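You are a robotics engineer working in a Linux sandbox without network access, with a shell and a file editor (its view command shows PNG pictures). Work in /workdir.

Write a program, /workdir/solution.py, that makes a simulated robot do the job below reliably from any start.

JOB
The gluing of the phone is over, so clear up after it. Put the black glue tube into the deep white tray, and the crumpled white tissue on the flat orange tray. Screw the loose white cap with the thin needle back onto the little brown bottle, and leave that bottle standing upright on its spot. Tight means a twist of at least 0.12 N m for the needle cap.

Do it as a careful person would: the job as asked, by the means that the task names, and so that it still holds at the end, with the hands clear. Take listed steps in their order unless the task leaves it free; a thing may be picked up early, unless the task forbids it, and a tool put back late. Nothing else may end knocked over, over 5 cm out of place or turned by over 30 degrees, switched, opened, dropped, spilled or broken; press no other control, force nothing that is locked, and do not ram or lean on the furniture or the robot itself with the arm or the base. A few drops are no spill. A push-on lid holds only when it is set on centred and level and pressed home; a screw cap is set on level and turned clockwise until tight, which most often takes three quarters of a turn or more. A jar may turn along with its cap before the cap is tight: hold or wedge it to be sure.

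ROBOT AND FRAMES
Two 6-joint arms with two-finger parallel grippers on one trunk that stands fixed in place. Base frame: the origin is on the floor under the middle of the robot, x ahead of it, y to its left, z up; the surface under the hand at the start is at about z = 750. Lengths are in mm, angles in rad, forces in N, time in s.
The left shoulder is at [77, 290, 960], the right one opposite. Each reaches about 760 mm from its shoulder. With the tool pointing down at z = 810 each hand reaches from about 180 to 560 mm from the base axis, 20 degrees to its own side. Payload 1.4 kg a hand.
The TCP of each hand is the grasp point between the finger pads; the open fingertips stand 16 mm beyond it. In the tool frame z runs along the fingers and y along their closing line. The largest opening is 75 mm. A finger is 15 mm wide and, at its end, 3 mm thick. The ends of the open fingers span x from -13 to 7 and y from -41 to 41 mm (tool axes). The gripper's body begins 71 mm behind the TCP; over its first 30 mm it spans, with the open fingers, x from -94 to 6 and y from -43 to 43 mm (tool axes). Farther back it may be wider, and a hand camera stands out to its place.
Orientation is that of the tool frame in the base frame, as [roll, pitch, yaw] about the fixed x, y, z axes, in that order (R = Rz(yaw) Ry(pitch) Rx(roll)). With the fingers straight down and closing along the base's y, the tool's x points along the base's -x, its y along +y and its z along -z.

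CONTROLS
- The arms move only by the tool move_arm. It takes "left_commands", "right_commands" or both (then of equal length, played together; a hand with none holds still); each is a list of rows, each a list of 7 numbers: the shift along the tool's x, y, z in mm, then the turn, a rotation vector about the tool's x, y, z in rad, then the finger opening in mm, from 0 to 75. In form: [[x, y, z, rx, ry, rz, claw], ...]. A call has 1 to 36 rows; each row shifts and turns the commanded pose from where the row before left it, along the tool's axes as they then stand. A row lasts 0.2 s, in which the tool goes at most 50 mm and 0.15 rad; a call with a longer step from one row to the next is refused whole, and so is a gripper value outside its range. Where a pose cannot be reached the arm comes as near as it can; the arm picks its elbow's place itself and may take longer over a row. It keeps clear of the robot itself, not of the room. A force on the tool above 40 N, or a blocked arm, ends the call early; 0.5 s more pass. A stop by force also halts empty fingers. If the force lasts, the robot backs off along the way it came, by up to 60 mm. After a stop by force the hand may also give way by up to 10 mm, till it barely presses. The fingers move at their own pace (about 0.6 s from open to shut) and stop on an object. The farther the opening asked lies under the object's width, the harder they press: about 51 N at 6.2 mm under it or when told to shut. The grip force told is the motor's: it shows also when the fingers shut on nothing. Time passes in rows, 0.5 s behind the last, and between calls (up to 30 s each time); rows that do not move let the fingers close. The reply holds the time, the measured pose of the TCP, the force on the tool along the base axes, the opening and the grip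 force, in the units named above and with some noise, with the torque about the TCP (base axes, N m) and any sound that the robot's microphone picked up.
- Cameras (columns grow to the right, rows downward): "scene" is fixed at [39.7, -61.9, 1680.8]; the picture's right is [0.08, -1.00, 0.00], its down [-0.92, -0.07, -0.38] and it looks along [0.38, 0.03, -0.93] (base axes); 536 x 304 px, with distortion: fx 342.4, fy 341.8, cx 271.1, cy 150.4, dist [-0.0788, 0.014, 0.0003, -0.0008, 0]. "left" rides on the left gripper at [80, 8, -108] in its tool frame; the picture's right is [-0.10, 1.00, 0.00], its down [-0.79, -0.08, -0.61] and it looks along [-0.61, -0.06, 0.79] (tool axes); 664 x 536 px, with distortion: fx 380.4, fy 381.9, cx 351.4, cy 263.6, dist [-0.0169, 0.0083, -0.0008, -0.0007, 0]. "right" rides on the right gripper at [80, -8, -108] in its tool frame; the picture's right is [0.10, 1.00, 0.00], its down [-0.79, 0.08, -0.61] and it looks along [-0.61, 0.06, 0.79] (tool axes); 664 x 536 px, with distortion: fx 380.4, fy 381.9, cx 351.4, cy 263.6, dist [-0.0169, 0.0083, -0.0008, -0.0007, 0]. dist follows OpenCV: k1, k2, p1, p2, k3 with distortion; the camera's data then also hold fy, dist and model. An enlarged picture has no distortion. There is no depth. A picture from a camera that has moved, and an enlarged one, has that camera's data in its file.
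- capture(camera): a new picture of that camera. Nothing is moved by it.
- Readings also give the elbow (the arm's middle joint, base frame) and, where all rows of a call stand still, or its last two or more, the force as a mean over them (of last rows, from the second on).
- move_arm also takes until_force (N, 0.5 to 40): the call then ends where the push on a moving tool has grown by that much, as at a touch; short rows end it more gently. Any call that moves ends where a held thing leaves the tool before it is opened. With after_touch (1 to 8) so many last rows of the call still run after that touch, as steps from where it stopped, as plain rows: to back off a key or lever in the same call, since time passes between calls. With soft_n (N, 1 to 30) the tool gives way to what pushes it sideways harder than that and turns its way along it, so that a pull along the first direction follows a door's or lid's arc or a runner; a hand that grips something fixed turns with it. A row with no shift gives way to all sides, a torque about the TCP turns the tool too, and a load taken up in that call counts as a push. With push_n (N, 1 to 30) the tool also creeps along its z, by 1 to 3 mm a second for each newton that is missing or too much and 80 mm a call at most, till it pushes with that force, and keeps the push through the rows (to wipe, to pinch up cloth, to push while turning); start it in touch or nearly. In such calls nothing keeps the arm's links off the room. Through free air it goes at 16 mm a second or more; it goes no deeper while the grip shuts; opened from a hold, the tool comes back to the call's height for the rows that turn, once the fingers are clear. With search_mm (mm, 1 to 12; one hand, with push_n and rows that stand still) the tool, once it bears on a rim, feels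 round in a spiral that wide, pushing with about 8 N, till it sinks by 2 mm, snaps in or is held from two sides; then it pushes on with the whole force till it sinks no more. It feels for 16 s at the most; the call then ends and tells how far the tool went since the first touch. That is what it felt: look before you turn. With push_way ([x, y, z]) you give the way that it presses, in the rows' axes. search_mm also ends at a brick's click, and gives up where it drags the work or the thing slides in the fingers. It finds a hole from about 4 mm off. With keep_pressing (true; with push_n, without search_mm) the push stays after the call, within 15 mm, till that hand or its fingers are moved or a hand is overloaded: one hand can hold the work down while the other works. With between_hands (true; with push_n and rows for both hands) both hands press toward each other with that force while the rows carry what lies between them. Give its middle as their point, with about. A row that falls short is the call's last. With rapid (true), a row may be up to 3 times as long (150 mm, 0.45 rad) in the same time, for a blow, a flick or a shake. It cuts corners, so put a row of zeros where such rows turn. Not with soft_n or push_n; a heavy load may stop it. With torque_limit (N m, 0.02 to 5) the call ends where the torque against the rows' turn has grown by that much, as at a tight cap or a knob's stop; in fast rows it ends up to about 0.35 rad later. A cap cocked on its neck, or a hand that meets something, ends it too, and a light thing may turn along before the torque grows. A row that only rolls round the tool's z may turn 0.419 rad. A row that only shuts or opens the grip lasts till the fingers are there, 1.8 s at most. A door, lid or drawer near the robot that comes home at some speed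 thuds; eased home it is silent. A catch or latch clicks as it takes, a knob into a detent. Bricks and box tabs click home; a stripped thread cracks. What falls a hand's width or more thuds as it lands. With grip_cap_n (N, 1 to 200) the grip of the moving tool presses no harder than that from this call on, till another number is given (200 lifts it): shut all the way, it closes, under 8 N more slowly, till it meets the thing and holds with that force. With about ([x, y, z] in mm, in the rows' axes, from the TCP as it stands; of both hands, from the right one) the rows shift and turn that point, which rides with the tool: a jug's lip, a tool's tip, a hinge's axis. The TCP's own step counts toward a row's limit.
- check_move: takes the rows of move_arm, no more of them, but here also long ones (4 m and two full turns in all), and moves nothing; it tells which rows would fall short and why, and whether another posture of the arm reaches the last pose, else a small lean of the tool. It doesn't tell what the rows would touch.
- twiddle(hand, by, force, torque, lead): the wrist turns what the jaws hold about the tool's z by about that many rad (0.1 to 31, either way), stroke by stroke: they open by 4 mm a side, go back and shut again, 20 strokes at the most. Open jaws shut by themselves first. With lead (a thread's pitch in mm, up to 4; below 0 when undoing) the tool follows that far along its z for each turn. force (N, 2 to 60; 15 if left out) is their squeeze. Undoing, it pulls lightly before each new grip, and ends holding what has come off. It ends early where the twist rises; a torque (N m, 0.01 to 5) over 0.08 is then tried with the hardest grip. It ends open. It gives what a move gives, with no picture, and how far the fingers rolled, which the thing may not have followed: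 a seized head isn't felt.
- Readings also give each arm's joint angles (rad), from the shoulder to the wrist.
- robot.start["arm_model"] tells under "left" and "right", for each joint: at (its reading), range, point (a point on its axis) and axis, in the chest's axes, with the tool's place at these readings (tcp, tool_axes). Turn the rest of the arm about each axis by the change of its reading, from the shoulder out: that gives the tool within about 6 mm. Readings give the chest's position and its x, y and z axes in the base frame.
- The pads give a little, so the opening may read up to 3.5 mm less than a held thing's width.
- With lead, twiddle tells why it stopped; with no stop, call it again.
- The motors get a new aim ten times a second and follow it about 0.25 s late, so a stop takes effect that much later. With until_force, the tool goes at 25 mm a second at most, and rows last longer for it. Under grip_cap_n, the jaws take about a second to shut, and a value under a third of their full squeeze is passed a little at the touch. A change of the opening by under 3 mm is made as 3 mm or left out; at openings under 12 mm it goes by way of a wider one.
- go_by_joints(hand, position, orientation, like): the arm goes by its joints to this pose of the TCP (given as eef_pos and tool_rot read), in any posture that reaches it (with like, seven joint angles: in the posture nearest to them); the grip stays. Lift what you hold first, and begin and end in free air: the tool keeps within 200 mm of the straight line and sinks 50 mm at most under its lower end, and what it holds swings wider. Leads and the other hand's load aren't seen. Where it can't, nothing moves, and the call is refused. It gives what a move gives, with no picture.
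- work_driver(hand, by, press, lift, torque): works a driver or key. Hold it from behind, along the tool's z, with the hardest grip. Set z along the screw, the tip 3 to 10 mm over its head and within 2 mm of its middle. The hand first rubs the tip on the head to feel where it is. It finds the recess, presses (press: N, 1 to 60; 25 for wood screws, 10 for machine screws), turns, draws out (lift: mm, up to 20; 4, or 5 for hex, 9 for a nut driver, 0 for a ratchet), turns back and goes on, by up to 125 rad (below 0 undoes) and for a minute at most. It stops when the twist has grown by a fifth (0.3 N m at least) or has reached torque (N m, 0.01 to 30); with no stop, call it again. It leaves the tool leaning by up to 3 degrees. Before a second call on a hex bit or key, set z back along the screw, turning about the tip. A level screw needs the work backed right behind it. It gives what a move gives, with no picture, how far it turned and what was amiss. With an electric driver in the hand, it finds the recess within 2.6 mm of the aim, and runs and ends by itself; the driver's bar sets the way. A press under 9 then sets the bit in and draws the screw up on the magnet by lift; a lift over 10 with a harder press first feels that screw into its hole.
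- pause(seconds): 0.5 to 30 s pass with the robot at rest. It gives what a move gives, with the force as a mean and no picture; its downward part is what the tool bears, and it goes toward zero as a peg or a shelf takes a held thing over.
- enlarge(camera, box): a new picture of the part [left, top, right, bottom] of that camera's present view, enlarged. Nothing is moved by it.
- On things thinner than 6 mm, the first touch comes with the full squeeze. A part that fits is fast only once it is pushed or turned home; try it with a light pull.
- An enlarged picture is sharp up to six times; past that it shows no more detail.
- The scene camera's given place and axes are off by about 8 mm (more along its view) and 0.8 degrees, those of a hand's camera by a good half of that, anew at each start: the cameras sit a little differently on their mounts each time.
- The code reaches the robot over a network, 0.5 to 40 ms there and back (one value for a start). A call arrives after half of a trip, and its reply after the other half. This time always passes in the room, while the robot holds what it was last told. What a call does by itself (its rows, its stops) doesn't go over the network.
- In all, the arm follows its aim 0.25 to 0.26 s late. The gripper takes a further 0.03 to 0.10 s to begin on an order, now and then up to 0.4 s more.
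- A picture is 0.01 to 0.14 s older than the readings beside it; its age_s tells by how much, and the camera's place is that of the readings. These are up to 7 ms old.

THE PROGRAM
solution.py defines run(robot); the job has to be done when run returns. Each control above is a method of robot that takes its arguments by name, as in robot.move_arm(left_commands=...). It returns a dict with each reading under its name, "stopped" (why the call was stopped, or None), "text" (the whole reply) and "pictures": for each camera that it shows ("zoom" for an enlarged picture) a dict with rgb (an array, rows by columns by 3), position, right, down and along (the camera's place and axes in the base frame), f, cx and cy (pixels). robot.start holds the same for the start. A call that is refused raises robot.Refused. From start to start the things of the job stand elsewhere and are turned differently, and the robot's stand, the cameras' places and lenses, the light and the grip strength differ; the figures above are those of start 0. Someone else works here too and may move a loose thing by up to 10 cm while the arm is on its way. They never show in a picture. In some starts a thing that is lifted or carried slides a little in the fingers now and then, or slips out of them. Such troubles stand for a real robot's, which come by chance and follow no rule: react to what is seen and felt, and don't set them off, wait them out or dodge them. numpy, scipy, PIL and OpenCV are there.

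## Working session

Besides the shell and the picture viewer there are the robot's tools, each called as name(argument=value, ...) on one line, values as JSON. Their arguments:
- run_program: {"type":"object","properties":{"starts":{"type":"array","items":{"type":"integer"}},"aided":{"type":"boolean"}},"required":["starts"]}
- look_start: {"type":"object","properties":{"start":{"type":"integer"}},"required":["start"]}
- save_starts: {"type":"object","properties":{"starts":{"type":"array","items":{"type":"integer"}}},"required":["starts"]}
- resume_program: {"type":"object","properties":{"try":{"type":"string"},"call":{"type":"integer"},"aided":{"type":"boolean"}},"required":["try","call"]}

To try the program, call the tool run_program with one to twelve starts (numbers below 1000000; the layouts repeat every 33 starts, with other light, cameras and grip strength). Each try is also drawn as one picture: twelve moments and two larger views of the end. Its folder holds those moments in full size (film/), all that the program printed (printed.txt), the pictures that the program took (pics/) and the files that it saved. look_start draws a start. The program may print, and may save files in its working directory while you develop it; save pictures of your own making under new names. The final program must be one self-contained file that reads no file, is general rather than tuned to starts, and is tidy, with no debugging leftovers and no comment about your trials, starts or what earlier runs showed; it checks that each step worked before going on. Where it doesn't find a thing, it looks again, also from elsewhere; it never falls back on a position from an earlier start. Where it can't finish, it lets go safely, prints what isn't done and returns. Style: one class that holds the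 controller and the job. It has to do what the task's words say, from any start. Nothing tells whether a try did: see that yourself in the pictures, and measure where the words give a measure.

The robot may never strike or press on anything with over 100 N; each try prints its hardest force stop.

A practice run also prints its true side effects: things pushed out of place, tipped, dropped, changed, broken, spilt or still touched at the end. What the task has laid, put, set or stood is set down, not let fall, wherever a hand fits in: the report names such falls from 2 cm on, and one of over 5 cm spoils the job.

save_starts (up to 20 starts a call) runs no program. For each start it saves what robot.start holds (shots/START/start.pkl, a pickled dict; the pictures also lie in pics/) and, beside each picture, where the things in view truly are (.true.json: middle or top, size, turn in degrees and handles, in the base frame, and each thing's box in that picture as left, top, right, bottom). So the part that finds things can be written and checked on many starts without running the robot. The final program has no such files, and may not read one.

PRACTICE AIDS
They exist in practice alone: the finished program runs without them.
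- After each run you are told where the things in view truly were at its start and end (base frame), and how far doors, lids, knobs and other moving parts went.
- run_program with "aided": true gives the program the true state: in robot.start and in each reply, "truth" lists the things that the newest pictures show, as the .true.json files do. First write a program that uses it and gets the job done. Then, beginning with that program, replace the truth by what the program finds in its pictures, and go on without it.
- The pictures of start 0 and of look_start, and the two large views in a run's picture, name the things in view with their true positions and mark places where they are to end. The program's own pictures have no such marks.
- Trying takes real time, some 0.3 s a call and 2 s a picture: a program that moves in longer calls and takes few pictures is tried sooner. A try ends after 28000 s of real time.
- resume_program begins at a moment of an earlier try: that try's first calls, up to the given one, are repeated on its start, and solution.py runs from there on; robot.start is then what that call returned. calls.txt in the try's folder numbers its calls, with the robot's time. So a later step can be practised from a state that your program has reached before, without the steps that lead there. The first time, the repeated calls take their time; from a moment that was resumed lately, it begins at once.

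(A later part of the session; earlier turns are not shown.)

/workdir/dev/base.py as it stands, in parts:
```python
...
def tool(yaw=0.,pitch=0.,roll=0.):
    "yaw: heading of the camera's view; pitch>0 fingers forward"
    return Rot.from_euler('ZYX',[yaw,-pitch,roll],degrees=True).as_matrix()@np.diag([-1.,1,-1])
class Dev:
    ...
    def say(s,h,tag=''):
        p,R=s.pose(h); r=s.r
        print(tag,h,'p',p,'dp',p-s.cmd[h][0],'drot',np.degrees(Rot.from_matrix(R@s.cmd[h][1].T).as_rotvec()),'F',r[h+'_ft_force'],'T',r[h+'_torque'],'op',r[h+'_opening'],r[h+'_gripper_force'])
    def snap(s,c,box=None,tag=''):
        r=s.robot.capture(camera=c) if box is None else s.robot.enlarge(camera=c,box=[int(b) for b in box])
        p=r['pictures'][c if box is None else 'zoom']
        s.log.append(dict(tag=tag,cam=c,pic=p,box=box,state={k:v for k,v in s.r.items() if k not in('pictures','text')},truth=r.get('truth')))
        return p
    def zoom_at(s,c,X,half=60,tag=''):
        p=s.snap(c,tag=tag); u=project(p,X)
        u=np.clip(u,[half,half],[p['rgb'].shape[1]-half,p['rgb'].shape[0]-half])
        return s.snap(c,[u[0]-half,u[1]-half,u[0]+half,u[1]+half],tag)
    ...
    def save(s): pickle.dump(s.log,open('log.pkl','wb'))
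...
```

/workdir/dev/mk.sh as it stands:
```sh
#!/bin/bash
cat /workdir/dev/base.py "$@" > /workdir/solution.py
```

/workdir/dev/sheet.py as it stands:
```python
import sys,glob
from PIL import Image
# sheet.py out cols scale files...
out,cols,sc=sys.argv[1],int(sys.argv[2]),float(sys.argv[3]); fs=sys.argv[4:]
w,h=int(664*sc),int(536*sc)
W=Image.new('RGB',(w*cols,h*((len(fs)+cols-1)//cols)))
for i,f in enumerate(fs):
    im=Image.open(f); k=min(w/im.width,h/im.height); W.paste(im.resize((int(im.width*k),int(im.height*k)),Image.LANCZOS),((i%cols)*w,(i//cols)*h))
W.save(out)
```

run_program(starts=[0], aided=true)

```text
start 0: the program ran to its end; ended at 24 s after 28 calls; force stops 0; side effects: none; picture: runs/005_start0/film.png
truly, at the start (base frame, mm): black glue tube middle [321.0, 116.0, 760.0], turned -154.0 degrees; white tray top [521.0, 33.0, 753.0], turned 90.0 degrees; crumpled tissue middle [262.0, 240.0, 758.0]; silicone parts tray middle [238.0, -104.0, 755.0], turned 30.0 degrees; needle bottle middle [347.0, -251.0, 774.0], turned 59.0 degrees; cap of the black glue tube middle [270.0, 146.0, 766.0], turned -154.0 degrees; lid middle [538.0, -173.0, 860.0], turned -90.0 degrees; power supply plug middle [455.0, 225.0, 783.0], turned 90.0 degrees; alcohol pad tin middle [455.0, -255.0, 757.0], turned 90.0 degrees; needle cap middle [345.0, -63.0, 763.0], turned 93.0 degrees; lid middle [340.0, 320.0, 782.0], turned 90.0 degrees; alcohol bottle middle [538.0, -173.0, 806.0], turned -90.0 degrees; lid middle [552.0, -114.0, 831.0], turned -90.0 degrees; cleaning sponge middle [450.0, -350.0, 761.0]; solder paste jar middle [340.0, 320.0, 767.0], turned 90.0 degrees; big plastic cup middle [550.0, -239.0, 785.0], turned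 90.0 degrees
truly, at the end (base frame, mm): black glue tube middle [321.0, 116.0, 760.0], turned -154.0 degrees; white tray top [521.0, 33.0, 753.0], turned 90.0 degrees; crumpled tissue middle [262.0, 240.0, 758.0]; silicone parts tray middle [238.0, -104.0, 755.0], turned 30.0 degrees; needle bottle middle [398.0, -234.0, 774.0], turned 61.0 degrees; alcohol pad tin middle [455.0, -255.0, 757.0], turned 90.0 degrees; cleaning sponge middle [450.0, -350.0, 761.0]; alcohol bottle middle [538.0, -173.0, 806.0], turned -90.0 degrees; big plastic cup middle [550.0, -239.0, 785.0], turned 90.0 degrees; lid middle [538.0, -173.0, 860.0], turned -90.0 degrees; small plastic cup middle [548.0, -300.0, 770.0], turned 90.0 degrees; flux bottle middle [552.0, -114.0, 791.0], turned -90.0 degrees; lid middle [552.0, -114.0, 831.0], turned -90.0 degrees; needle cap middle [345.0, -63.0, 763.0], turned 93.0 degrees; cap of the black glue tube middle [270.0, 146.0, 766.0], turned -154.0 degrees; spare battery middle [535.0, -370.0, 752.0], turned 94.0 degrees
 left p [353.5 -42.7 817.3] dp [ 3.05 -1.26  3.3 ] drot [-0.62  0.16  0.28] F [0.7, 0.2, 2.4] T [0.07, 0.1, 0.08] op 74.9 0.1
 left p [358.7 -38.9 819.1] dp [ 2.44 -0.75  5.1 ] drot [-0.13 -0.95 -0.16] F [1.6, -2.1, 0.7] T [0.14, -0.02, 0.0] op 74.9 0.1
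 right p [361.4 -46.  820.3] dp [3.4 2.  6.3] drot [ 0.44 -0.36 -0.81] F [-0.7, 0.3, 4.8] T [-0.1, 0.14, -0.12] op 74.9 0.1
 right p [364.4 -40.7 827.9] dp [ 6.4  7.3 -4.1] drot [ 7.19 -8.37  2.88] F [-2.7, -0.8, 1.2] T [0.0, 0.03, 0.04] op 74.9 0.0
[ 398. -234.  774.]
 right p [ 405.1 -225.4  804.4] dp [ 17.1   8.6 -24.6] drot [ 6.8 -8.   2.1] F [-0.6, 0.8, 5.1] T [0.0, 0.15, -0.06] op 74.9 0.0
```

```bash
cd /workdir; ls runs/005_start0/pics/*zoom.png; python3 dev/sheet.py pics/a.png 3 1 runs/005_start0/pics/*zoom.png
```

```text
runs/005_start0/pics/005_zoom.png
runs/005_start0/pics/010_zoom.png
runs/005_start0/pics/016_zoom.png
runs/005_start0/pics/020_zoom.png
runs/005_start0/pics/028_zoom.png
runs/005_start0/pics/032_zoom.png
```

View /workdir/pics/a.png

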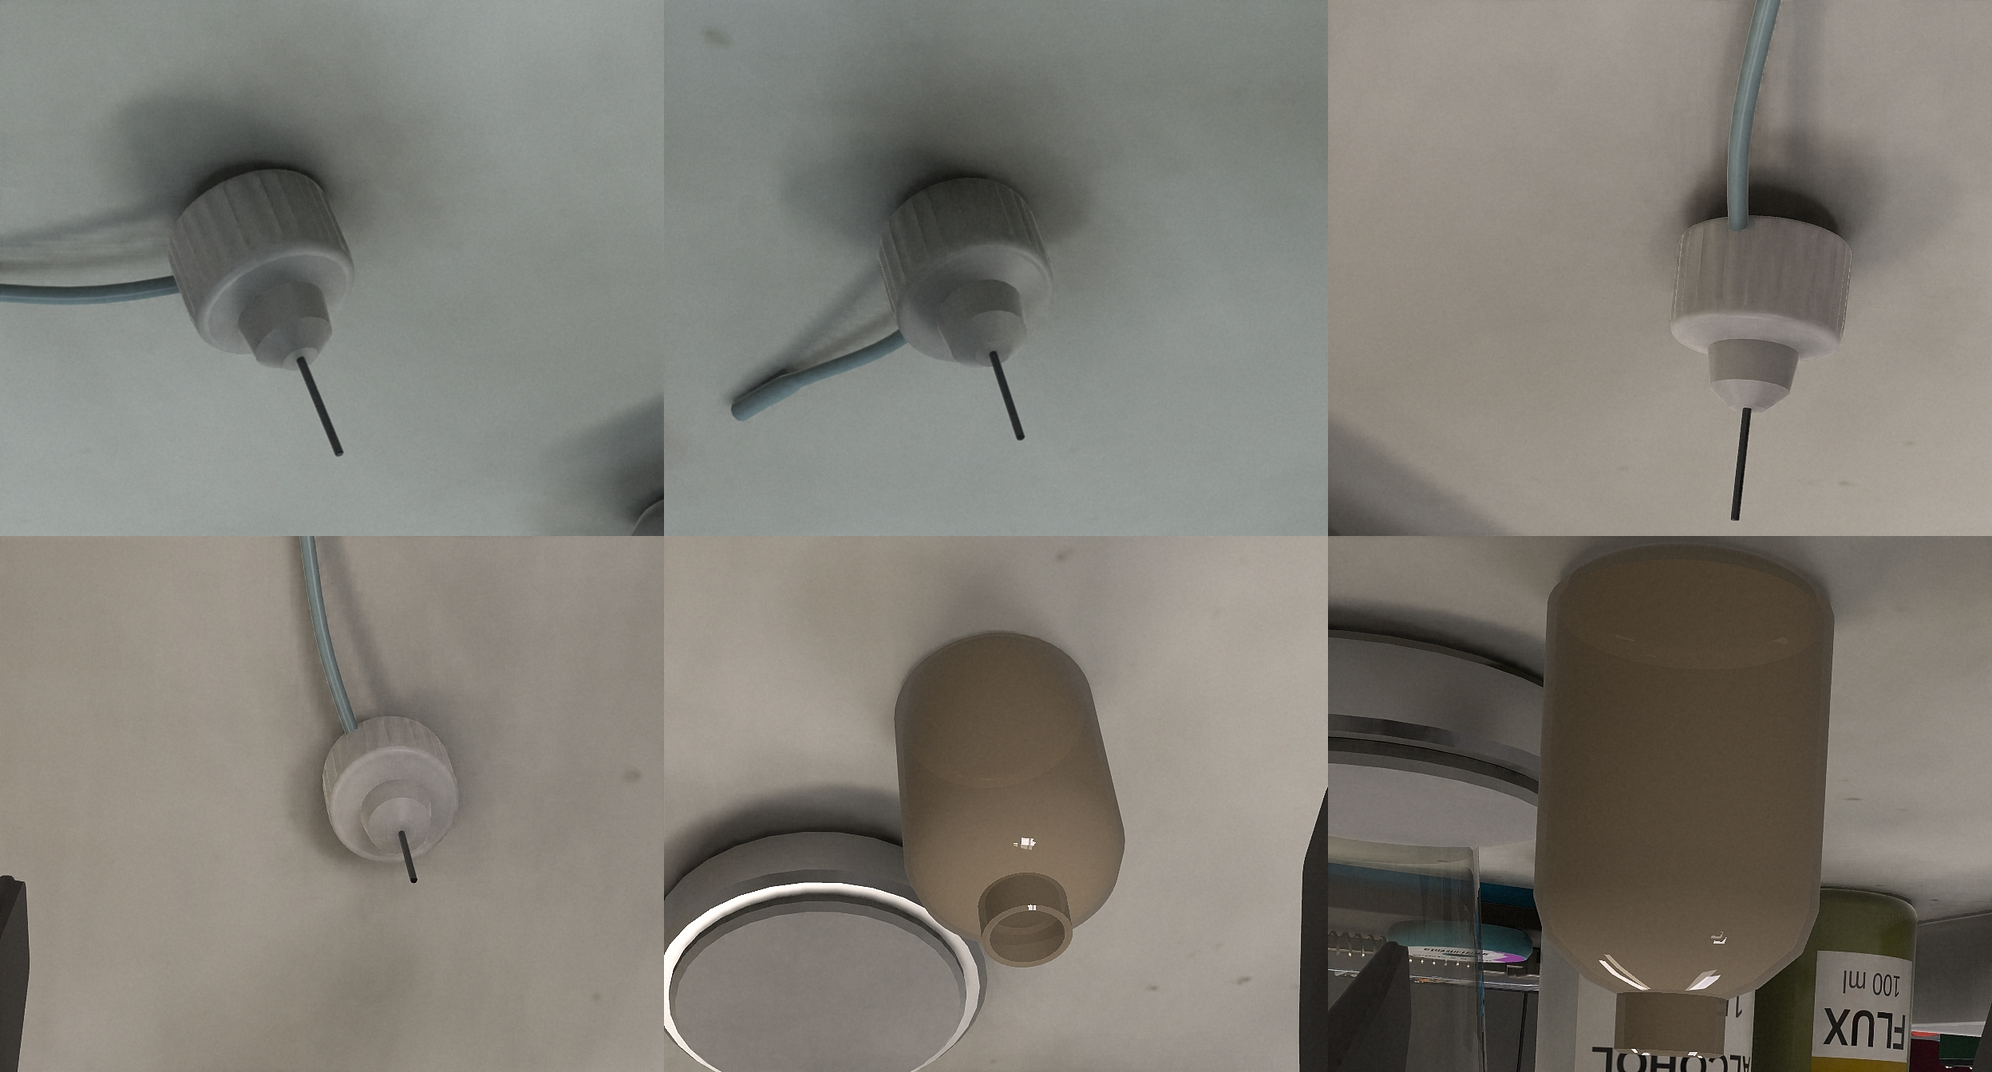

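```bash
cd /workdir; python3 dev/sheet.py pics/a.png 6 0.5 $(for s in 1 2 3 4 5 6 7 8 9 10 11 12 13 14 15 17 18 19 20 22 23 25 26 29; do echo shots/$s/pics/000_right.png; done)
```

```text
(no output)
```

View /workdir/pics/a.png

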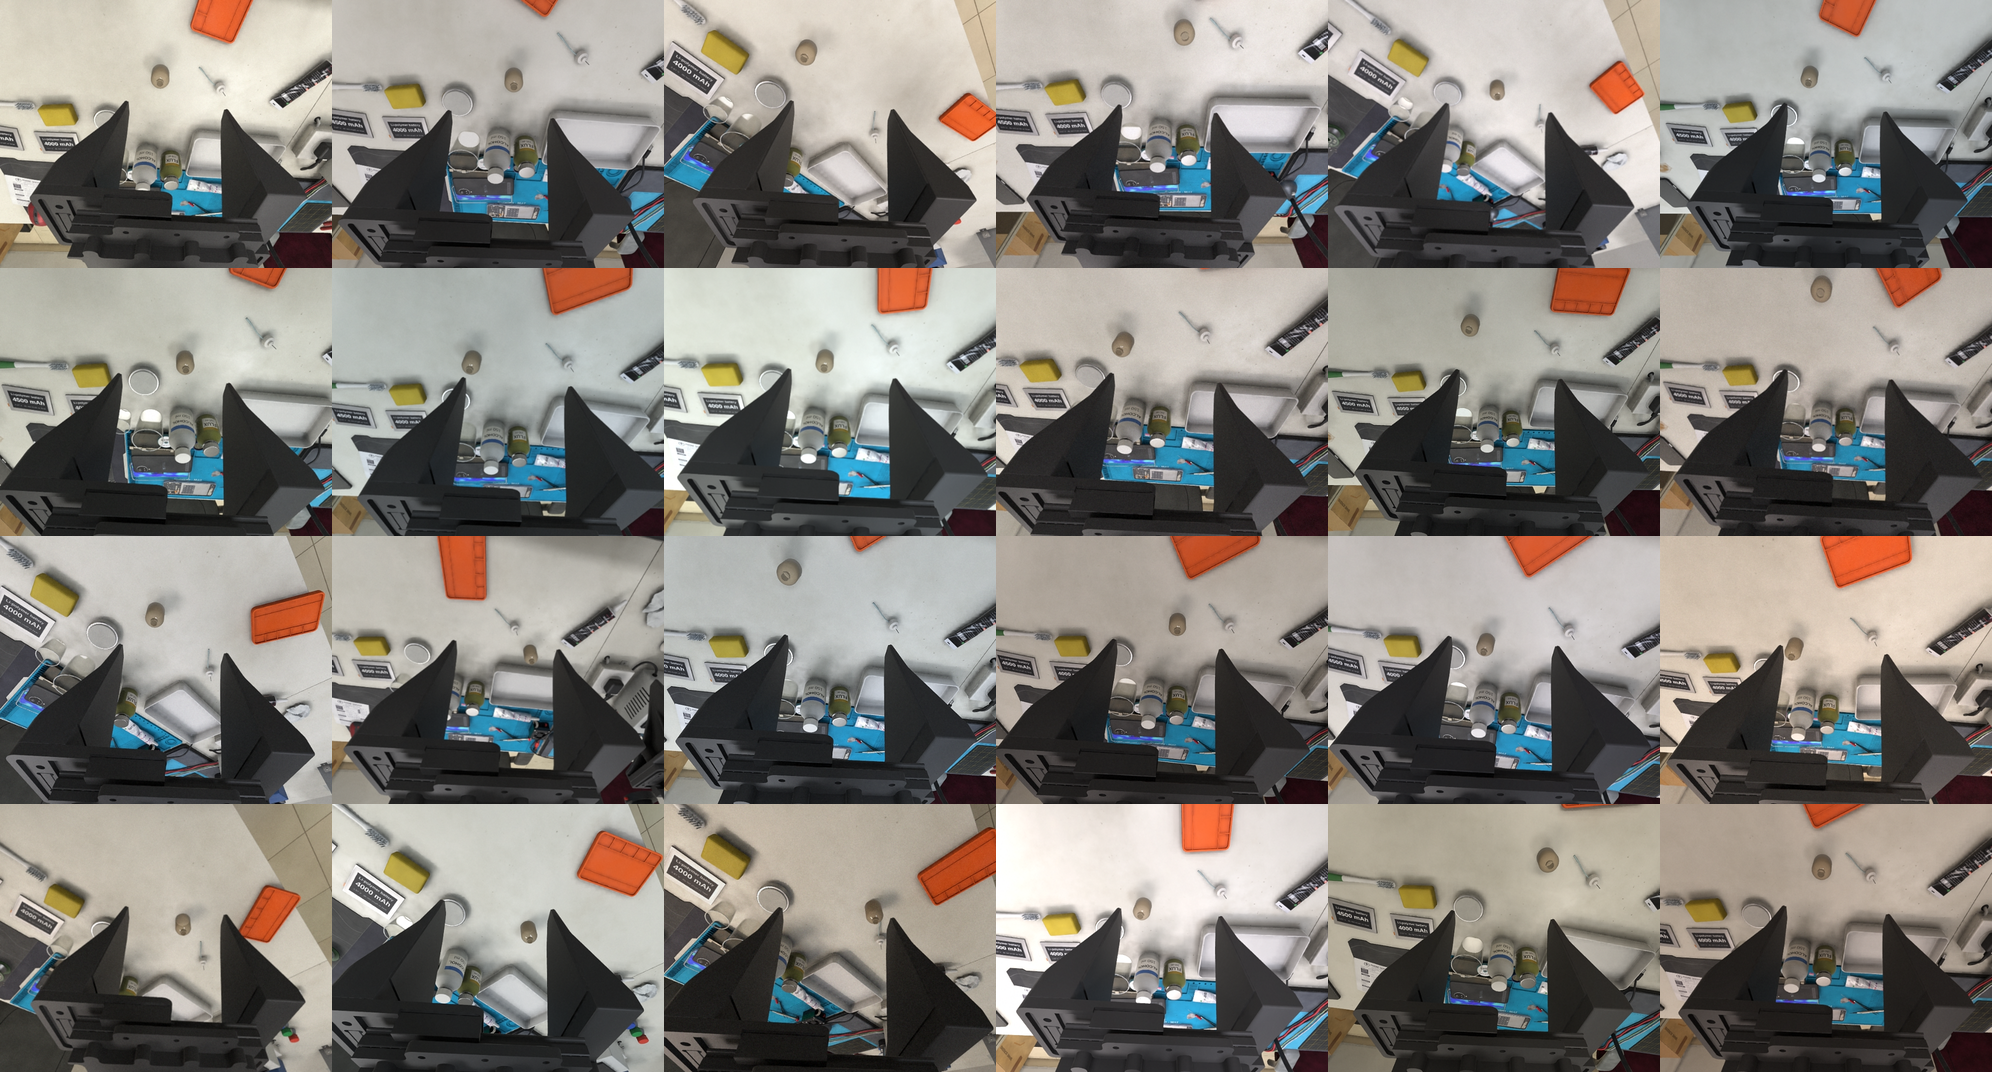

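```bash
cd /workdir; cat >> dev/base.py <<'EOF'
class Kin:
    J=[0,1,3,4,5,6]
    def __init__(s,start,h):
        m=start['arm_model'][h]; A=np.array(start['chest axes']).T; o=np.array(start['chest position'])
        s.at=np.array(m['at'])[s.J]; s.lim=np.array(m['range'])[s.J]
        s.pt=np.array(m['point'])[s.J]@A.T+o; s.ax=np.array(m['axis'])[s.J]@A.T; s.ax/=np.linalg.norm(s.ax,axis=1,keepdims=True)
        s.p=A@np.array(m['tcp'])+o; s.R=Rot.from_matrix(A@np.array(m['tool_axes']).T).as_matrix()
    def fk(s,q):
        R=np.eye(3); t=np.zeros(3); pts=[];axs=[]
        for i in range(6):
            pts.append(R@s.pt[i]+t); axs.append(R@s.ax[i])
            Q=cv2.Rodrigues(s.ax[i]*(q[i]-s.at[i]))[0]
            t=t+R@(s.pt[i]-Q@s.pt[i]); R=R@Q
        return R@s.p+t,R@s.R,np.array(pts),np.array(axs)
    def ik(s,p,R,q=None):
        q=s.at.copy() if q is None else np.array(q,float)
        for it in range(60):
            p0,R0,pts,axs=s.fk(q)
            e=np.r_[p-p0,200*cv2.Rodrigues(R@R0.T)[0].ravel()]
            if np.linalg.norm(e)<.05: break
            J=np.r_[np.cross(axs,p0-pts).T,200*axs.T]
            dq=np.linalg.solve(J.T@J+30*np.eye(6),J.T@e); q+=dq*min(1,.4/np.abs(dq).max())
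        return q,(min((q-s.lim[:,0]).min(),(s.lim[:,1]-q).min()) if np.linalg.norm(e)<.5 else -9)
EOF
cat > an2.py <<'EOF'
exec(open('dev/base.py').read())
d=pickle.load(open('shots/0/start.pkl','rb'))
K={h:Kin(d,h) for h in('left','right')}
def t(h,p,R):
    q,m=K[h].ik(np.array(p,float),R); print(h,p,q,round(m,2))
t('right',[342.1,-82.9,861.5],tool(0))
t('right',[358,-48,882],tool(30,-25))
t('right',[358,-48,770],tool(49,-18))
t('right',[358,-48,850],tool(49,-18))
t('right',[495,-6,770],tool(4,-18))
t('right',[495,-6,830],tool(4,-18))
t('left',[495,-6,770],tool(4,-18))
t('left',[638,267,765],tool(0,0))
t('left',[638,267,850],tool(0,0))
t('left',[638,267,850],tool(0,20))
t('left',[592,137,765],tool(-19,0))
t('left',[675,-62,790],tool(-45,0))
t('left',[675,-62,790],tool(-45,20))
t('left',[675,-62,850],tool(-45,30))
t('left',[675,-62,790],tool(45,20))
t('right',[675,-62,790],tool(45,20))
t('left',[246,-201,780],tool(-60,0))
t('left',[186,-142,780],tool(-60,0))
t('left',[380,60,900],tool(-90,45))
for z in (800,850,900,950,1000):
  for x in (150,200,300,400,500,600,650):
    print(round(K['left'].ik(np.array([x,300,z]),tool(0))[1],2),end=' ')
  print(z)
EOF
python3 an2.py
```

```text
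right [342.1, -82.9, 861.5] [0.59 0.53 1.62 0.98 1.57 0.59] 0.55
right [358, -48, 882] [0.66 1.32 0.27 1.97 1.51 0.13] -9
right [358, -48, 770] [ 0.73  1.18  0.93  1.34  1.61 -0.12] 0.2
right [358, -48, 850] [ 0.73  1.09  0.8   1.57  1.61 -0.12] -0.04
right [495, -6, 770] [0.52 1.52 0.22 1.57 1.43 0.45] -9
right [495, -6, 830] [0.52 1.47 0.14 1.78 1.43 0.44] -9
left [495, -6, 770] [0.52 1.57 0.15 1.65 1.4  0.57] -9
left [638, 267, 765] [0.05 1.48 0.24 1.25 1.57 0.05] -9
left [638, 267, 850] [0.05 1.43 0.09 1.59 1.57 0.05] -9
left [638, 267, 850] [0.06 1.33 0.22 1.23 1.59 0.06] -9
left [592, 137, 765] [ 0.3   1.51  0.19  1.4   1.57 -0.03] -9
left [675, -62, 790] [ 0.55  1.58  0.02  1.47  1.57 -0.22] -9
left [675, -62, 790] [ 0.53  1.56  0.05  1.15  1.48 -0.24] -9
left [675, -62, 850] [ 0.52  1.5  -0.02  1.1   1.44 -0.23] -9
left [675, -62, 790] [0.55 1.55 0.05 1.39 1.91 1.31] -9
right [675, -62, 790] [ 0.36  1.5   0.15  1.13  1.43 -0.4 ] -9
left [246, -201, 780] [1.2  1.37 0.43 1.33 1.57 0.16] -9
left [186, -142, 780] [1.27 1.11 0.93 1.1  1.57 0.23] 0.43
left [380, 60, 900] [ 0.45  0.28  1.93  0.53  0.88 -0.97] 0.84
0.22 0.39 0.8 0.77 0.47 -9 -9 800
0.35 0.51 0.74 0.61 0.31 -9 -9 850
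0.39 0.49 0.54 0.43 0.11 -9 -9 900
0.18 0.28 0.34 0.24 -9 -9 -9 950
-0.0 0.08 0.14 0.03 -9 -9 -9 1000
```

```bash
cd /workdir; cat > an3.py <<'EOF'
exec(open('dev/base.py').read())
M=[]
for s in range(33):
    d=pickle.load(open(f'shots/{s}/start.pkl','rb'))
    for h in('left','right'):
        p=d['pictures'][h]; R=Rot.from_euler('xyz',d[h+'_tool_rot']).as_matrix()
        M.append(np.r_[R.T@(p['position']-d[h+'_eef_pos']),R.T@p['along'],R.T@p['right'],p['f'],p['cx'],p['cy']])
M=np.array(M)
print(M[:12]); print(M[0::2].min(0),M[0::2].max(0),M[1::2].min(0),M[1::2].max(0),sep='\n')
EOF
python3 an3.py
cat > dev/e3.py <<'EOF'
def run(robot):
    d=Dev(robot); K={h:Kin(robot.start,h) for h in('left','right')}
    def go(h,p,R,**k):
        q,m=K[h].ik(np.array(p,float),R)
        if m<.05: print('unreachable',h,p); return False
        d.go(h,p,R,**k); return True
    go('right',[380,-100,860],tool(0))
    go('left',[380,60,930],tool(-90,42))
    d.zoom_at('left',[380,-100,860],60); d.say('left'); d.say('right')
    go('right',[380,-100,860],tool(0),op=0,hold=3)
    d.zoom_at('left',[380,-100,860],50)
    go('right',[380,-100,860],tool(90),op=17,hold=3)
    d.zoom_at('left',[380,-100,860],50)
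    go('right',[380,-130,860],tool(0),op=75)
    go('left',[340,160,1000],tool(-90,45))
    d.snap('left')
    go('left',[300,350,950],tool(0))
    rng=np.random.default_rng(0); n=0
    while n<30:
        p=[rng.uniform(280,480),rng.uniform(-330,30),rng.uniform(910,980)]; R=tool(rng.uniform(-70,90),rng.uniform(-10,35),rng.uniform(-12,12))
        if K['right'].ik(np.array(p),R)[1]>.15:
            d.go('right',p,R); d.snap('right',tag='cal'); n+=1
    d.snap('scene')
    d.save()
EOF
dev/mk.sh dev/e3.py
```

```text
[[  79.84    7.72 -107.71   -0.61   -0.06    0.79   -0.1     1.     -0.    380.4   351.4   263.6 ]
 [  79.5    -8.65 -108.04   -0.61    0.06    0.79    0.1     1.     -0.    380.4   351.4   263.6 ]
 [  79.52    7.89 -107.72   -0.61   -0.06    0.79   -0.1     1.     -0.    380.4   351.4   263.6 ]
 [  79.91   -6.78 -107.73   -0.61    0.06    0.79    0.1     1.     -0.    380.4   351.4   263.6 ]
 [  80.22    8.24 -107.61   -0.61   -0.06    0.79   -0.1     1.      0.    380.4   351.4   263.6 ]
 [  80.28   -8.72 -107.73   -0.61    0.06    0.79    0.1     1.      0.    380.4   351.4   263.6 ]
 [  80.24    7.76 -107.8    -0.61   -0.06    0.79   -0.1     1.     -0.    380.4   351.4   263.6 ]
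 [  79.29   -8.42 -107.65   -0.61    0.06    0.79    0.1     1.     -0.    380.4   351.4   263.6 ]
 [  79.52    7.86 -107.71   -0.61   -0.06    0.79   -0.1     1.     -0.    380.4   351.4   263.6 ]
 [  78.04   -6.82 -105.59   -0.61    0.06    0.79    0.1     1.     -0.    380.4   351.4   263.6 ]
 [  79.7     7.62 -107.65   -0.61   -0.06    0.79   -0.1     1.      0.    380.4   351.4   263.6 ]
 [  79.84   -6.42 -107.85   -0.61    0.06    0.79    0.1     1.      0.    380.4   351.4   263.6 ]]
[  79.17    7.35 -108.04   -0.61   -0.06    0.79   -0.1     1.     -0.    380.4   351.4   263.6 ]
[  80.63    8.4  -107.31   -0.61   -0.06    0.79   -0.1     1.      0.    380.4   351.4   263.6 ]
[  78.04   -9.09 -108.04   -0.61    0.06    0.79    0.1     1.     -0.    380.4   351.4   263.6 ]
[  81.04   -6.42 -105.59   -0.61    0.06    0.79    0.1     1.      0.    380.4   351.4   263.6 ]
```

run_program(starts=[0], aided=true)

```text
start 0: the program ran to its end; ended at 88 s after 75 calls; force stops 0; side effects: none; picture: runs/006_start0/film.png
truly, at the start (base frame, mm): black glue tube middle [321.0, 116.0, 760.0], turned -154.0 degrees; white tray top [521.0, 33.0, 753.0], turned 90.0 degrees; crumpled tissue middle [262.0, 240.0, 758.0]; silicone parts tray middle [238.0, -104.0, 755.0], turned 30.0 degrees; needle bottle middle [347.0, -251.0, 774.0], turned 59.0 degrees; cap of the black glue tube middle [270.0, 146.0, 766.0], turned -154.0 degrees; lid middle [538.0, -173.0, 860.0], turned -90.0 degrees; power supply plug middle [455.0, 225.0, 783.0], turned 90.0 degrees; alcohol pad tin middle [455.0, -255.0, 757.0], turned 90.0 degrees; needle cap middle [345.0, -63.0, 763.0], turned 93.0 degrees; lid middle [340.0, 320.0, 782.0], turned 90.0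 degrees; alcohol bottle middle [538.0, -173.0, 806.0], turned -90.0 degrees; lid middle [552.0, -114.0, 831.0], turned -90.0 degrees; cleaning sponge middle [450.0, -350.0, 761.0]; solder paste jar middle [340.0, 320.0, 767.0], turned 90.0 degrees; big plastic cup middle [550.0, -239.0, 785.0], turned 90.0 degrees
truly, at the end (base frame, mm): black glue tube middle [321.0, 116.0, 760.0], turned -154.0 degrees; white tray top [521.0, 33.0, 753.0], turned 90.0 degrees; crumpled tissue middle [262.0, 240.0, 758.0]; silicone parts tray middle [238.0, -104.0, 755.0], turned 30.0 degrees; needle bottle middle [347.0, -251.0, 774.0], turned 59.0 degrees; lid middle [538.0, -173.0, 860.0], turned -90.0 degrees; lid middle [340.0, 320.0, 782.0], turned 90.0 degrees; lid middle [340.0, 380.0, 782.0], turned 90.0 degrees; solder paste jar middle [340.0, 320.0, 767.0], turned 90.0 degrees; lid middle [340.0, 440.0, 782.0], turned 90.0 degrees; solder mask jar middle [340.0, 380.0, 767.0], turned 90.0 degrees; alcohol pad tin middle [455.0, -255.0, 757.0], turned 90.0 degrees; alcohol bottle middle [538.0, -173.0, 806.0], turned -90.0 degrees; tip cleaner jar middle [340.0, 440.0, 767.0], turned 90.0 degrees; lid middle [552.0, -114.0, 831.0], turned -90.0 degrees; big plastic cup middle [550.0, -239.0, 785.0], turned 90.0 degrees
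 left p [376.8  60.9 929.6] dp [-3.2  0.9 -0.4] drot [0.29 0.07 0.24] F [-6.7, 1.0, -0.5] T [0.08, 0.05, 0.08] op 74.9 0.0
 right p [ 378.1 -102.3  861. ] dp [-1.9 -2.3  1. ] drot [0.32 0.11 0.09] F [-4.7, -2.0, -0.1] T [0.06, 0.03, 0.03] op 74.9 0.0
```

```bash
cd /workdir; ls runs/006_start0 runs/006_start0/pics | head -30 | tr '\n' ' '; python3 dev/sheet.py pics/a.png 3 1 $(ls runs/006_start0/pics/*zoom.png) $(ls runs/006_start0/pics/*left.png | sed -n '2p;4,5p')
```

```text
runs/006_start0: calls.txt film film.png log.pkl pics printed.txt solution.py  runs/006_start0/pics: 000_left.json 000_left.png 000_right.json 000_right.png 000_scene.json 000_scene.png 004_left.json 004_left.png 005_zoom.json 005_zoom.png 007_left.json 007_left.png 008_zoom.json 008_zoom.png 011_left.json 011_left.png 012_zoom.json 012_zoom.png 015_left.json 015_left.png 
```

View /workdir/pics/a.png

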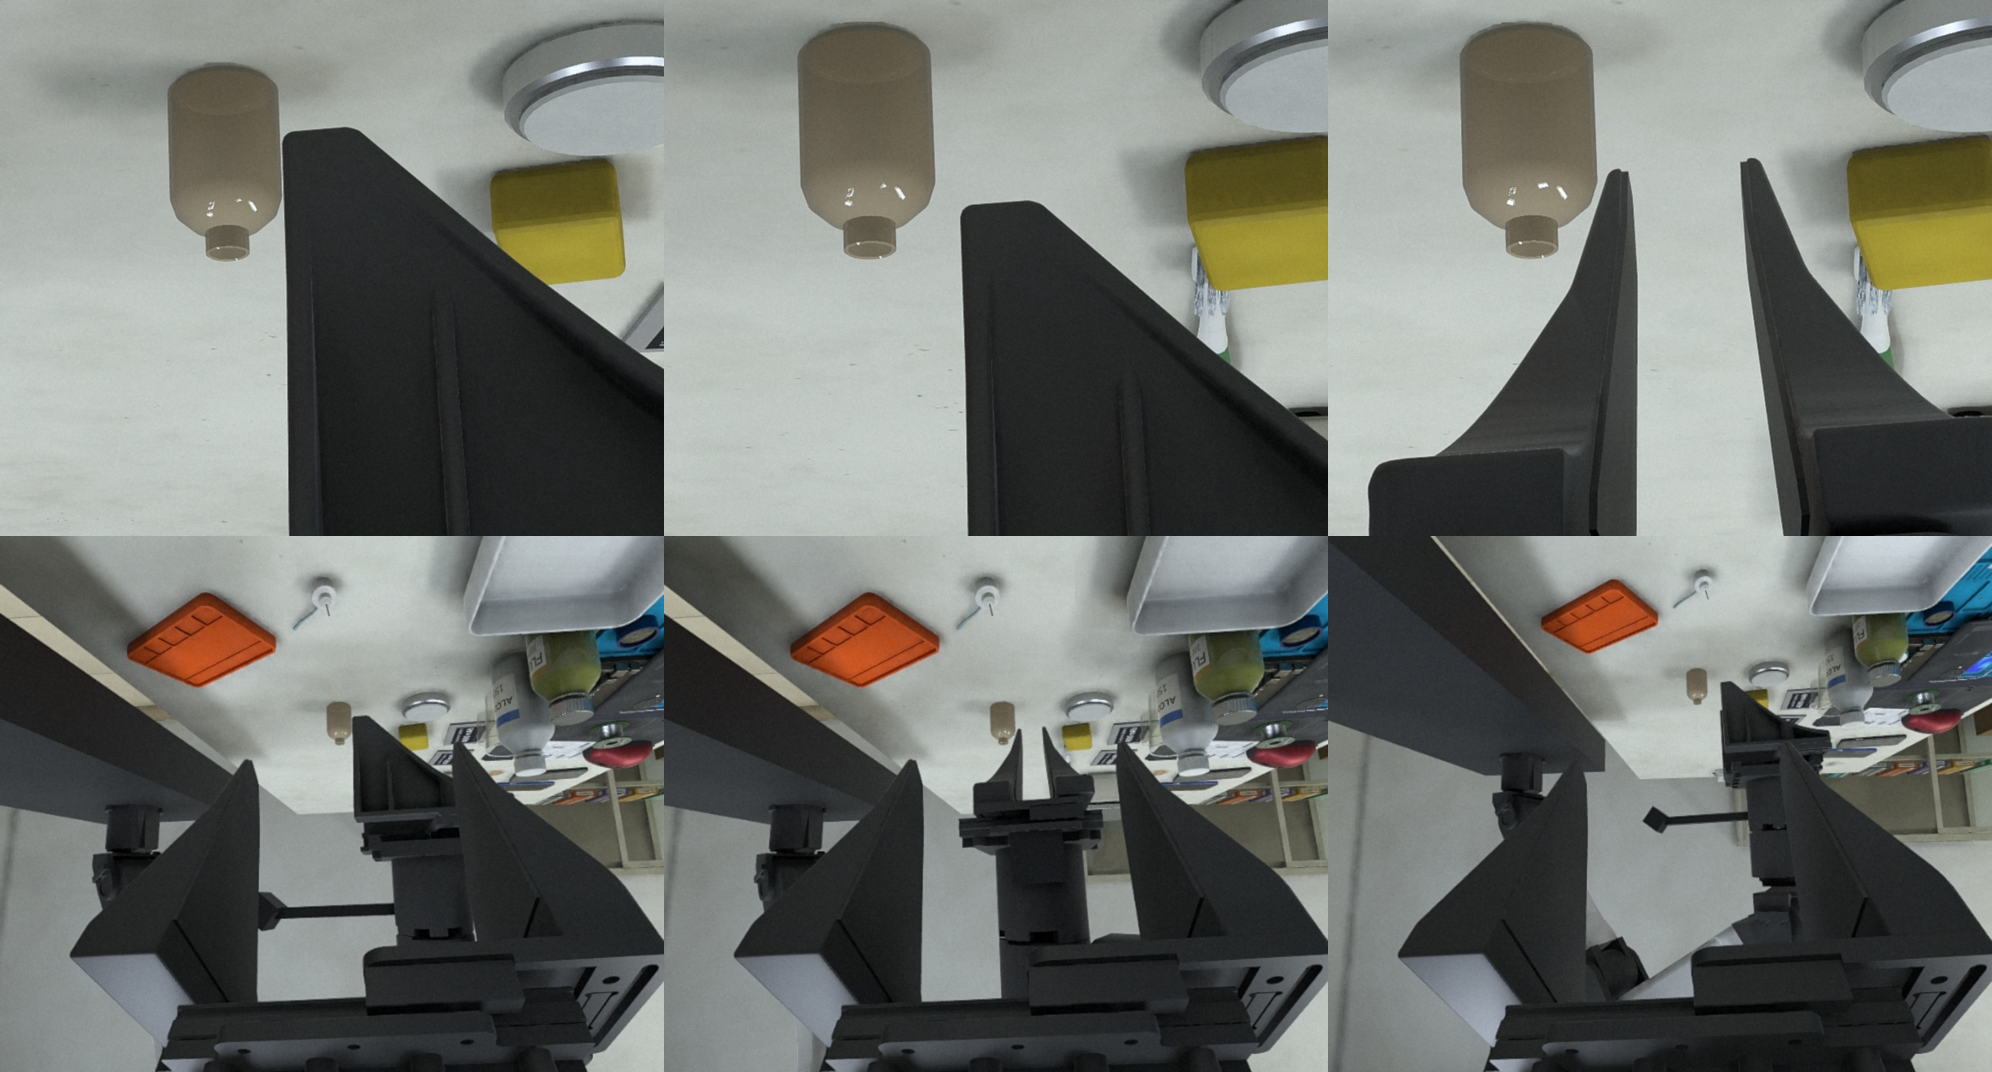

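```bash
cd /workdir; cat > an4.py <<'EOF'
exec(open('dev/base.py').read())
import sys
from scipy.optimize import least_squares
from scipy.sparse import lil_matrix
L=[l for l in pickle.load(open(sys.argv[1]+'/log.pkl','rb')) if l['tag']=='cal']
st=pickle.load(open(sys.argv[2],'rb')); h=L[0]['cam']; K=Kin(st,h)
G=np.array([cv2.cvtColor(l['pic']['rgb'],cv2.COLOR_RGB2GRAY) for l in L])
mask=(np.percentile(G,85,axis=0)>110).astype(np.uint8); mask=cv2.erode(mask,np.ones((9,9)))
sift=cv2.SIFT_create(contrastThreshold=.02); F=[]
for l,g in zip(L,G):
    k,d=sift.detectAndCompute(g,mask); p=l['pic']
    u=np.array([x.pt for x in k]); Km=np.array([[p['f'],0,p['cx']],[0,p['fy'],p['cy']],[0,0,1]])
    F.append((cv2.undistortPoints(u[:,None],Km,p['dist'])[:,0],d))
print([len(f[0]) for f in F])
R0=np.array([np.array([l['pic'][k] for k in('right','down','along')]).T for l in L]); R0=Rot.from_matrix(R0).as_matrix(); P0=np.array([l['pic']['position'] for l in L])
par={}
def find(a):
    while par.setdefault(a,a)!=a: a=par[a]
    return a
bf=cv2.BFMatcher()
for i in range(len(L)):
    for j in range(i):
        m=[a for a,b in bf.knnMatch(F[i][1],F[j][1],k=2) if a.distance<.7*b.distance]
        if len(m)<20: continue
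        a=F[i][0][[x.queryIdx for x in m]]; b=F[j][0][[x.trainIdx for x in m]]
        E,inl=cv2.findEssentialMat(a,b,np.eye(3),cv2.RANSAC,.999,1/380)
        if inl is None or inl.sum()<16: continue
        for x,o in zip(m,inl.ravel()):
            if o: par[find((i,x.queryIdx))]=find((j,x.trainIdx))
T={}
for a in list(par): T.setdefault(find(a),[]).append(a)
T=[t for t in T.values() if len(t)>=3 and len({a[0] for a in t})==len(t)]
X=[];obs=[]
for t in T:
    A=np.zeros((3,3));b=np.zeros(3)
    for i,k in t:
        d=R0[i]@np.r_[F[i][0][k],1]; d/=np.linalg.norm(d); M=np.eye(3)-np.outer(d,d); A+=M;b+=M@P0[i]
    x=np.linalg.solve(A+1e-6*np.eye(3),b)
    if 700<x[2]<900 and 150<x[0]<900:
        obs+=[(i,len(X),*F[i][0][k]) for i,k in t]; X.append(x)
X=np.array(X);obs=np.array(obs); ci=obs[:,0].astype(int);pi=obs[:,1].astype(int); n=len(L)
print(len(X),len(obs),np.bincount(ci,minlength=n))
pickle.dump((L,st,R0,P0,X,obs),open('ba.pkl','wb'))
EOF
cat > an5.py <<'EOF'
exec(open('dev/base.py').read())
L,st,R0,P0,X0,obs=pickle.load(open('ba.pkl','rb')); h=L[0]['cam']; K=Kin(st,h); n=len(L)
ci=obs[:,0].astype(int);pi=obs[:,1].astype(int)
Q=np.array([np.array(l['state'][h+'_joint angles'])[Kin.J] for l in L])
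FK=[K.fk(q) for q in Q]
def ba(poses,sig,name):
    x=np.zeros(len(sig)); X=X0.copy()
    def res(x,X):
        R,P=poses(x); c=np.einsum('nij,ni->nj',R[ci],X[pi]-P[ci]); return (c[:,:2]/c[:,2:]-obs[:,2:])*380
    for it in range(25):
        r=res(x,X); s=max(.5,20*.7**it); w=1/np.sqrt(1+(r**2).sum(1)/s**2)
        A=np.stack([(res(x+np.eye(len(x))[k]*sig[k]*1e-3,X)-r)/1e-3 for k in range(len(x))],-1)*w[:,None,None]
        B=np.stack([(res(x,X+np.eye(3)[k]*1e-2)-r)/1e-2 for k in range(3)],-1)*w[:,None,None]
        rw=r*w[:,None]
        V=np.zeros((len(X),3,3)); np.add.at(V,pi,np.einsum('nai,naj->nij',B,B)); V+=1e-4*np.eye(3)
        W=np.zeros((len(X),len(x),3)); np.add.at(W,pi,np.einsum('nai,naj->nij',A,B))
        gb=np.zeros((len(X),3)); np.add.at(gb,pi,np.einsum('nai,na->ni',B,rw))
        Vi=np.linalg.inv(V); WV=W@Vi; A2=A.reshape(-1,len(x))
        S=A2.T@A2+np.eye(len(x))*.25-np.einsum('pik,pjk->ij',WV,W,optimize=True); g=A2.T@rw.ravel()+.25*x/sig-np.einsum('pik,pk->i',WV,gb)
        dx=-np.linalg.solve(S,g); x+=dx*sig; X-=np.einsum('pij,pj->pi',Vi,gb+np.einsum('pik,i->pk',W,dx))
    e=np.linalg.norm(res(x,X),axis=1); print(name,'median px',np.median(e).round(2),'90%',np.percentile(e,90).round(2))
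    return x,X
def jointposes(dq,mount):
    R=[];P=[]
    for i in range(n):
        p0,Rt0=FK[i][:2]; p,Rt=K.fk(Q[i]+dq[i])[:2]; D=Rt@Rt0.T
        Rc=D@R0[i]; R.append(Rc@cv2.Rodrigues(mount[:3])[0]); P.append(p+D@(P0[i]-p0)+Rc@mount[3:])
    return np.array(R),np.array(P)
ms=[.005]*3+[3]*3
x,X=ba(lambda x:jointposes(np.tile(x[:6],(n,1)),x[6:]),np.array([.04]*6+ms),'const'); print(np.degrees(x[:9]),x[9:])
print('z hist',np.histogram(X[:,2],np.arange(730,790,4))[0])
x,X=ba(lambda x:jointposes(x[:6]+x[12:].reshape(n,6),x[6:12]),np.array([.04]*6+ms+[.006]*(6*n)),'free'); print(np.degrees(x[:9]),x[9:12])
print('z hist',np.histogram(X[:,2],np.arange(730,790,4))[0])
dq=np.degrees(x[12:].reshape(n,6)); cnt=np.bincount(ci,minlength=n)
for i in range(n):
    if cnt[i]>25: print(Q[i],dq[i],np.sign(Q[i]-Q[i-1]).astype(int))
EOF
python3 an4.py runs/006_start0 shots/0/start.pkl; python3 an5.py
```

```text
[678, 902, 908, 584, 877, 801, 626, 533, 697, 651, 826, 875, 1019, 784, 1016, 804, 918, 868, 895, 665, 396, 732, 750, 996, 814, 756, 453, 961, 803, 799]
617 2638 [ 59 123 107  72  74 176  48  58  95  27  78 116  82  64  96 123 101 130 164  62   2  62  47  92  88  78  11 176  91 136]
const median px 0.64 90% 2.68
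[-0.75  1.18  0.07  0.72 -0.17 -2.42  0.41  0.06  0.  ] [-0.21  6.5  -7.08]
z hist [ 3  5 22 35 70 92 53 52 36 49 42 21 24 31]
free median px 0.24 90% 1.23
[-0.6   0.86  0.14  1.03 -0.13 -2.4   0.56  0.1   0.06] [-1.16  2.26 -1.4 ]
z hist [  4  12  54 122  80  51  44  46  48  19  19  31  27  19]
[0.28 0.16 1.94 0.8  1.99 1.34] [ 0.12  0.05 -0.01 -0.02 -0.18 -0.06] [ 1 -1  1 -1  1  1]
[ 0.59  0.23  1.74  0.69  1.4  -0.7 ] [-0.14 -0.05 -0.01  0.15  0.14  0.05] [ 1  1 -1 -1 -1 -1]
[0.02 0.21 1.68 0.85 1.89 0.68] [ 0.18 -0.1   0.11  0.   -0.03 -0.  ] [-1 -1 -1  1  1  1]
[0.45 0.08 2.01 0.9  1.89 1.29] [-0.02 -0.01 -0.06 -0.01 -0.11 -0.03] [ 1 -1  1  1  1  1]
[ 0.25  0.33  1.42  1.34  1.21 -1.27] [ 0.05  0.04 -0.15  0.05  0.18 -0.05] [-1  1 -1  1 -1 -1]
[ 0.33  0.32  1.66  0.9   1.53 -0.45] [-0.24 -0.04  0.    0.06 -0.16 -0.15] [ 1 -1  1 -1  1  1]
[ 0.34  0.44  1.45  1.28  1.53 -0.91] [-0.2   0.02 -0.05 -0.19 -0.08  0.02] [ 1  1 -1  1 -1 -1]
[ 0.27  0.07  1.92  1.02  1.7  -0.75] [ 0.2  -0.01 -0.04  0.   -0.12  0.01] [-1 -1  1 -1  1  1]
[ 0.13  0.27  1.77  1.07  1.49 -0.28] [ 0.14 -0.13  0.08 -0.14  0.16 -0.05] [-1  1 -1  1 -1  1]
[0.91 0.38 1.55 1.12 1.92 1.79] [ 0.01  0.06  0.03 -0.07 -0.1   0.01] [ 1  1 -1  1  1  1]
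[0.76 0.42 1.46 0.9  1.64 0.75] [ 0.23 -0.05  0.01  0.11  0.1   0.11] [-1  1 -1 -1 -1 -1]
[0.27 0.56 1.16 1.16 1.49 0.11] [-0.01 -0.03  0.07  0.    0.11  0.02] [-1  1 -1  1 -1 -1]
[ 0.55  0.78  1.07  0.91  1.08 -0.59] [-0.16  0.13  0.02 -0.01  0.2   0.06] [ 1  1 -1 -1 -1 -1]
[ 0.96  0.52  1.21  1.21  1.66 -0.12] [ 0.08  0.01  0.02  0.06 -0.09 -0.11] [ 1 -1  1  1  1  1]
[0.61 0.88 0.77 1.27 1.46 0.31] [-0.07  0.05  0.05  0.04  0.17 -0.12] [-1  1 -1  1 -1  1]
[0.46 0.33 1.47 1.33 1.68 0.11] [ 0.14  0.06 -0.15 -0.03 -0.16  0.06] [-1 -1  1  1  1 -1]
[0.13 0.41 1.55 0.92 1.7  0.52] [ 0.06  0.05 -0.09  0.11 -0.11 -0.1 ] [-1  1  1 -1  1  1]
[0.44 0.34 1.66 0.72 1.74 0.47] [-0.07  0.08 -0.03  0.14 -0.25  0.13] [ 1 -1  1 -1  1 -1]
[ 0.29  0.3   1.66  0.69  1.66 -0.13] [ 0.05  0.06  0.04  0.05 -0.05  0.12] [-1 -1  1 -1 -1 -1]
[ 0.74  0.69  1.14  1.2   1.4  -0.33] [ 0.11 -0.12  0.14 -0.04  0.22  0.13] [ 1  1 -1  1 -1 -1]
[0.69 0.67 0.98 1.33 1.52 1.04] [-0.15 -0.02 -0.04 -0.02  0.02 -0.15] [ 1  1 -1  1  1  1]
[ 0.46  0.55  1.31  1.14  1.57 -1.08] [ 0.07  0.09  0.04  0.02 -0.12  0.07] [-1 -1  1 -1  1 -1]
[ 0.48  0.7   0.96  1.23  1.07 -0.95] [-0.2   0.11 -0.01 -0.01  0.2  -0.03] [ 1  1 -1  1 -1  1]
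[ 0.18  0.29  1.75  0.7   1.52 -0.44] [ 0.12  0.08  0.03  0.04 -0.05 -0.01] [-1 -1  1 -1  1  1]
[0.48 0.33 1.42 1.26 1.78 1.48] [-0.14 -0.02  0.09 -0.17  0.01 -0.1 ] [ 1  1 -1  1  1  1]
[ 0.33  0.22  1.68  0.72  1.42 -0.5 ] [ 0.06 -0.    0.11  0.09  0.09  0.06] [-1 -1 -1 -1 -1 -1]
[ 0.09 -0.23  2.05  1.05  1.6  -0.45] [-0.   -0.23  0.02  0.01 -0.07  0.03] [-1 -1  1  1  1  1]
[0.17 0.29 1.55 1.06 1.48 0.1 ] [-0.15 -0.03 -0.02  0.05  0.18 -0.04] [ 1  1 -1  1 -1  1]
```

```bash
cd /workdir; cat > an6.py <<'EOF'
exec(open('dev/base.py').read())
L=[l for l in pickle.load(open('runs/006_start0/log.pkl','rb')) if l['tag']=='cal']
st=pickle.load(open('shots/0/start.pkl','rb')); h='right'; K=Kin(st,h)
A=[]
for l in L:
    s=l['state']; q=np.array(s[h+'_joint angles'])[Kin.J]; p,R=K.fk(q)[:2]
    pr=np.array(s[h+'_eef_pos']); Rr=Rot.from_euler('xyz',s[h+'_tool_rot']).as_matrix(); pic=l['pic']
    Rc=Rot.from_matrix(np.array([pic[k] for k in('right','down','along')]).T).as_matrix()
    A.append(np.r_[p-pr,np.degrees(Rot.from_matrix(R@Rr.T).as_rotvec()),Rr.T@(pic['position']-pr),np.degrees(Rot.from_matrix(Rr.T@Rc).as_rotvec())])
A=np.array(A); print(A[:5]); print(A.mean(0)); print(A.std(0))
EOF
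python3 an6.py; python3 - <<'EOF'
from PIL import Image, ImageOps
a=Image.open('/workdir/runs/005_start0/pics/016_zoom.png').crop((300,170,580,536)).resize((840,1098),Image.LANCZOS)
b=Image.open('/workdir/runs/005_start0/pics/032_zoom.png').crop((160,0,560,536)).resize((800,1072),Image.LANCZOS)
W=Image.new('RGB',(1640,1098)); W.paste(ImageOps.autocontrast(a,preserve_tone=True),(0,0)); W.paste(b.point(lambda v:min(255,v*1.7)),(840,0)); W.save('/workdir/pics/a.png')
EOF
```

```text
[[  -0.34    0.47   -0.75   -0.03    0.12    0.09   79.44   -8.32 -107.52  -30.66  -27.65   81.09]
 [   0.23    0.42   -0.03    0.05   -0.05    0.04   80.61   -8.14 -107.63  -30.61  -27.8    80.97]
 [  -0.08   -0.23   -0.64   -0.03    0.17   -0.15   79.29   -8.17 -107.37  -30.53  -27.71   81.14]
 [   0.26    0.21    0.23    0.05   -0.07    0.07   78.97   -8.64 -107.8   -30.64  -27.6    81.15]
 [   0.17   -0.03    0.18    0.06   -0.05    0.03   80.87   -8.04 -107.97  -30.57  -27.79   81.  ]]
[   0.18    0.2    -0.1     0.      0.      0.01   80.09   -8.44 -107.77  -30.63  -27.76   81.07]
[0.23 0.33 0.32 0.06 0.09 0.08 0.55 0.26 0.22 0.04 0.07 0.06]
```

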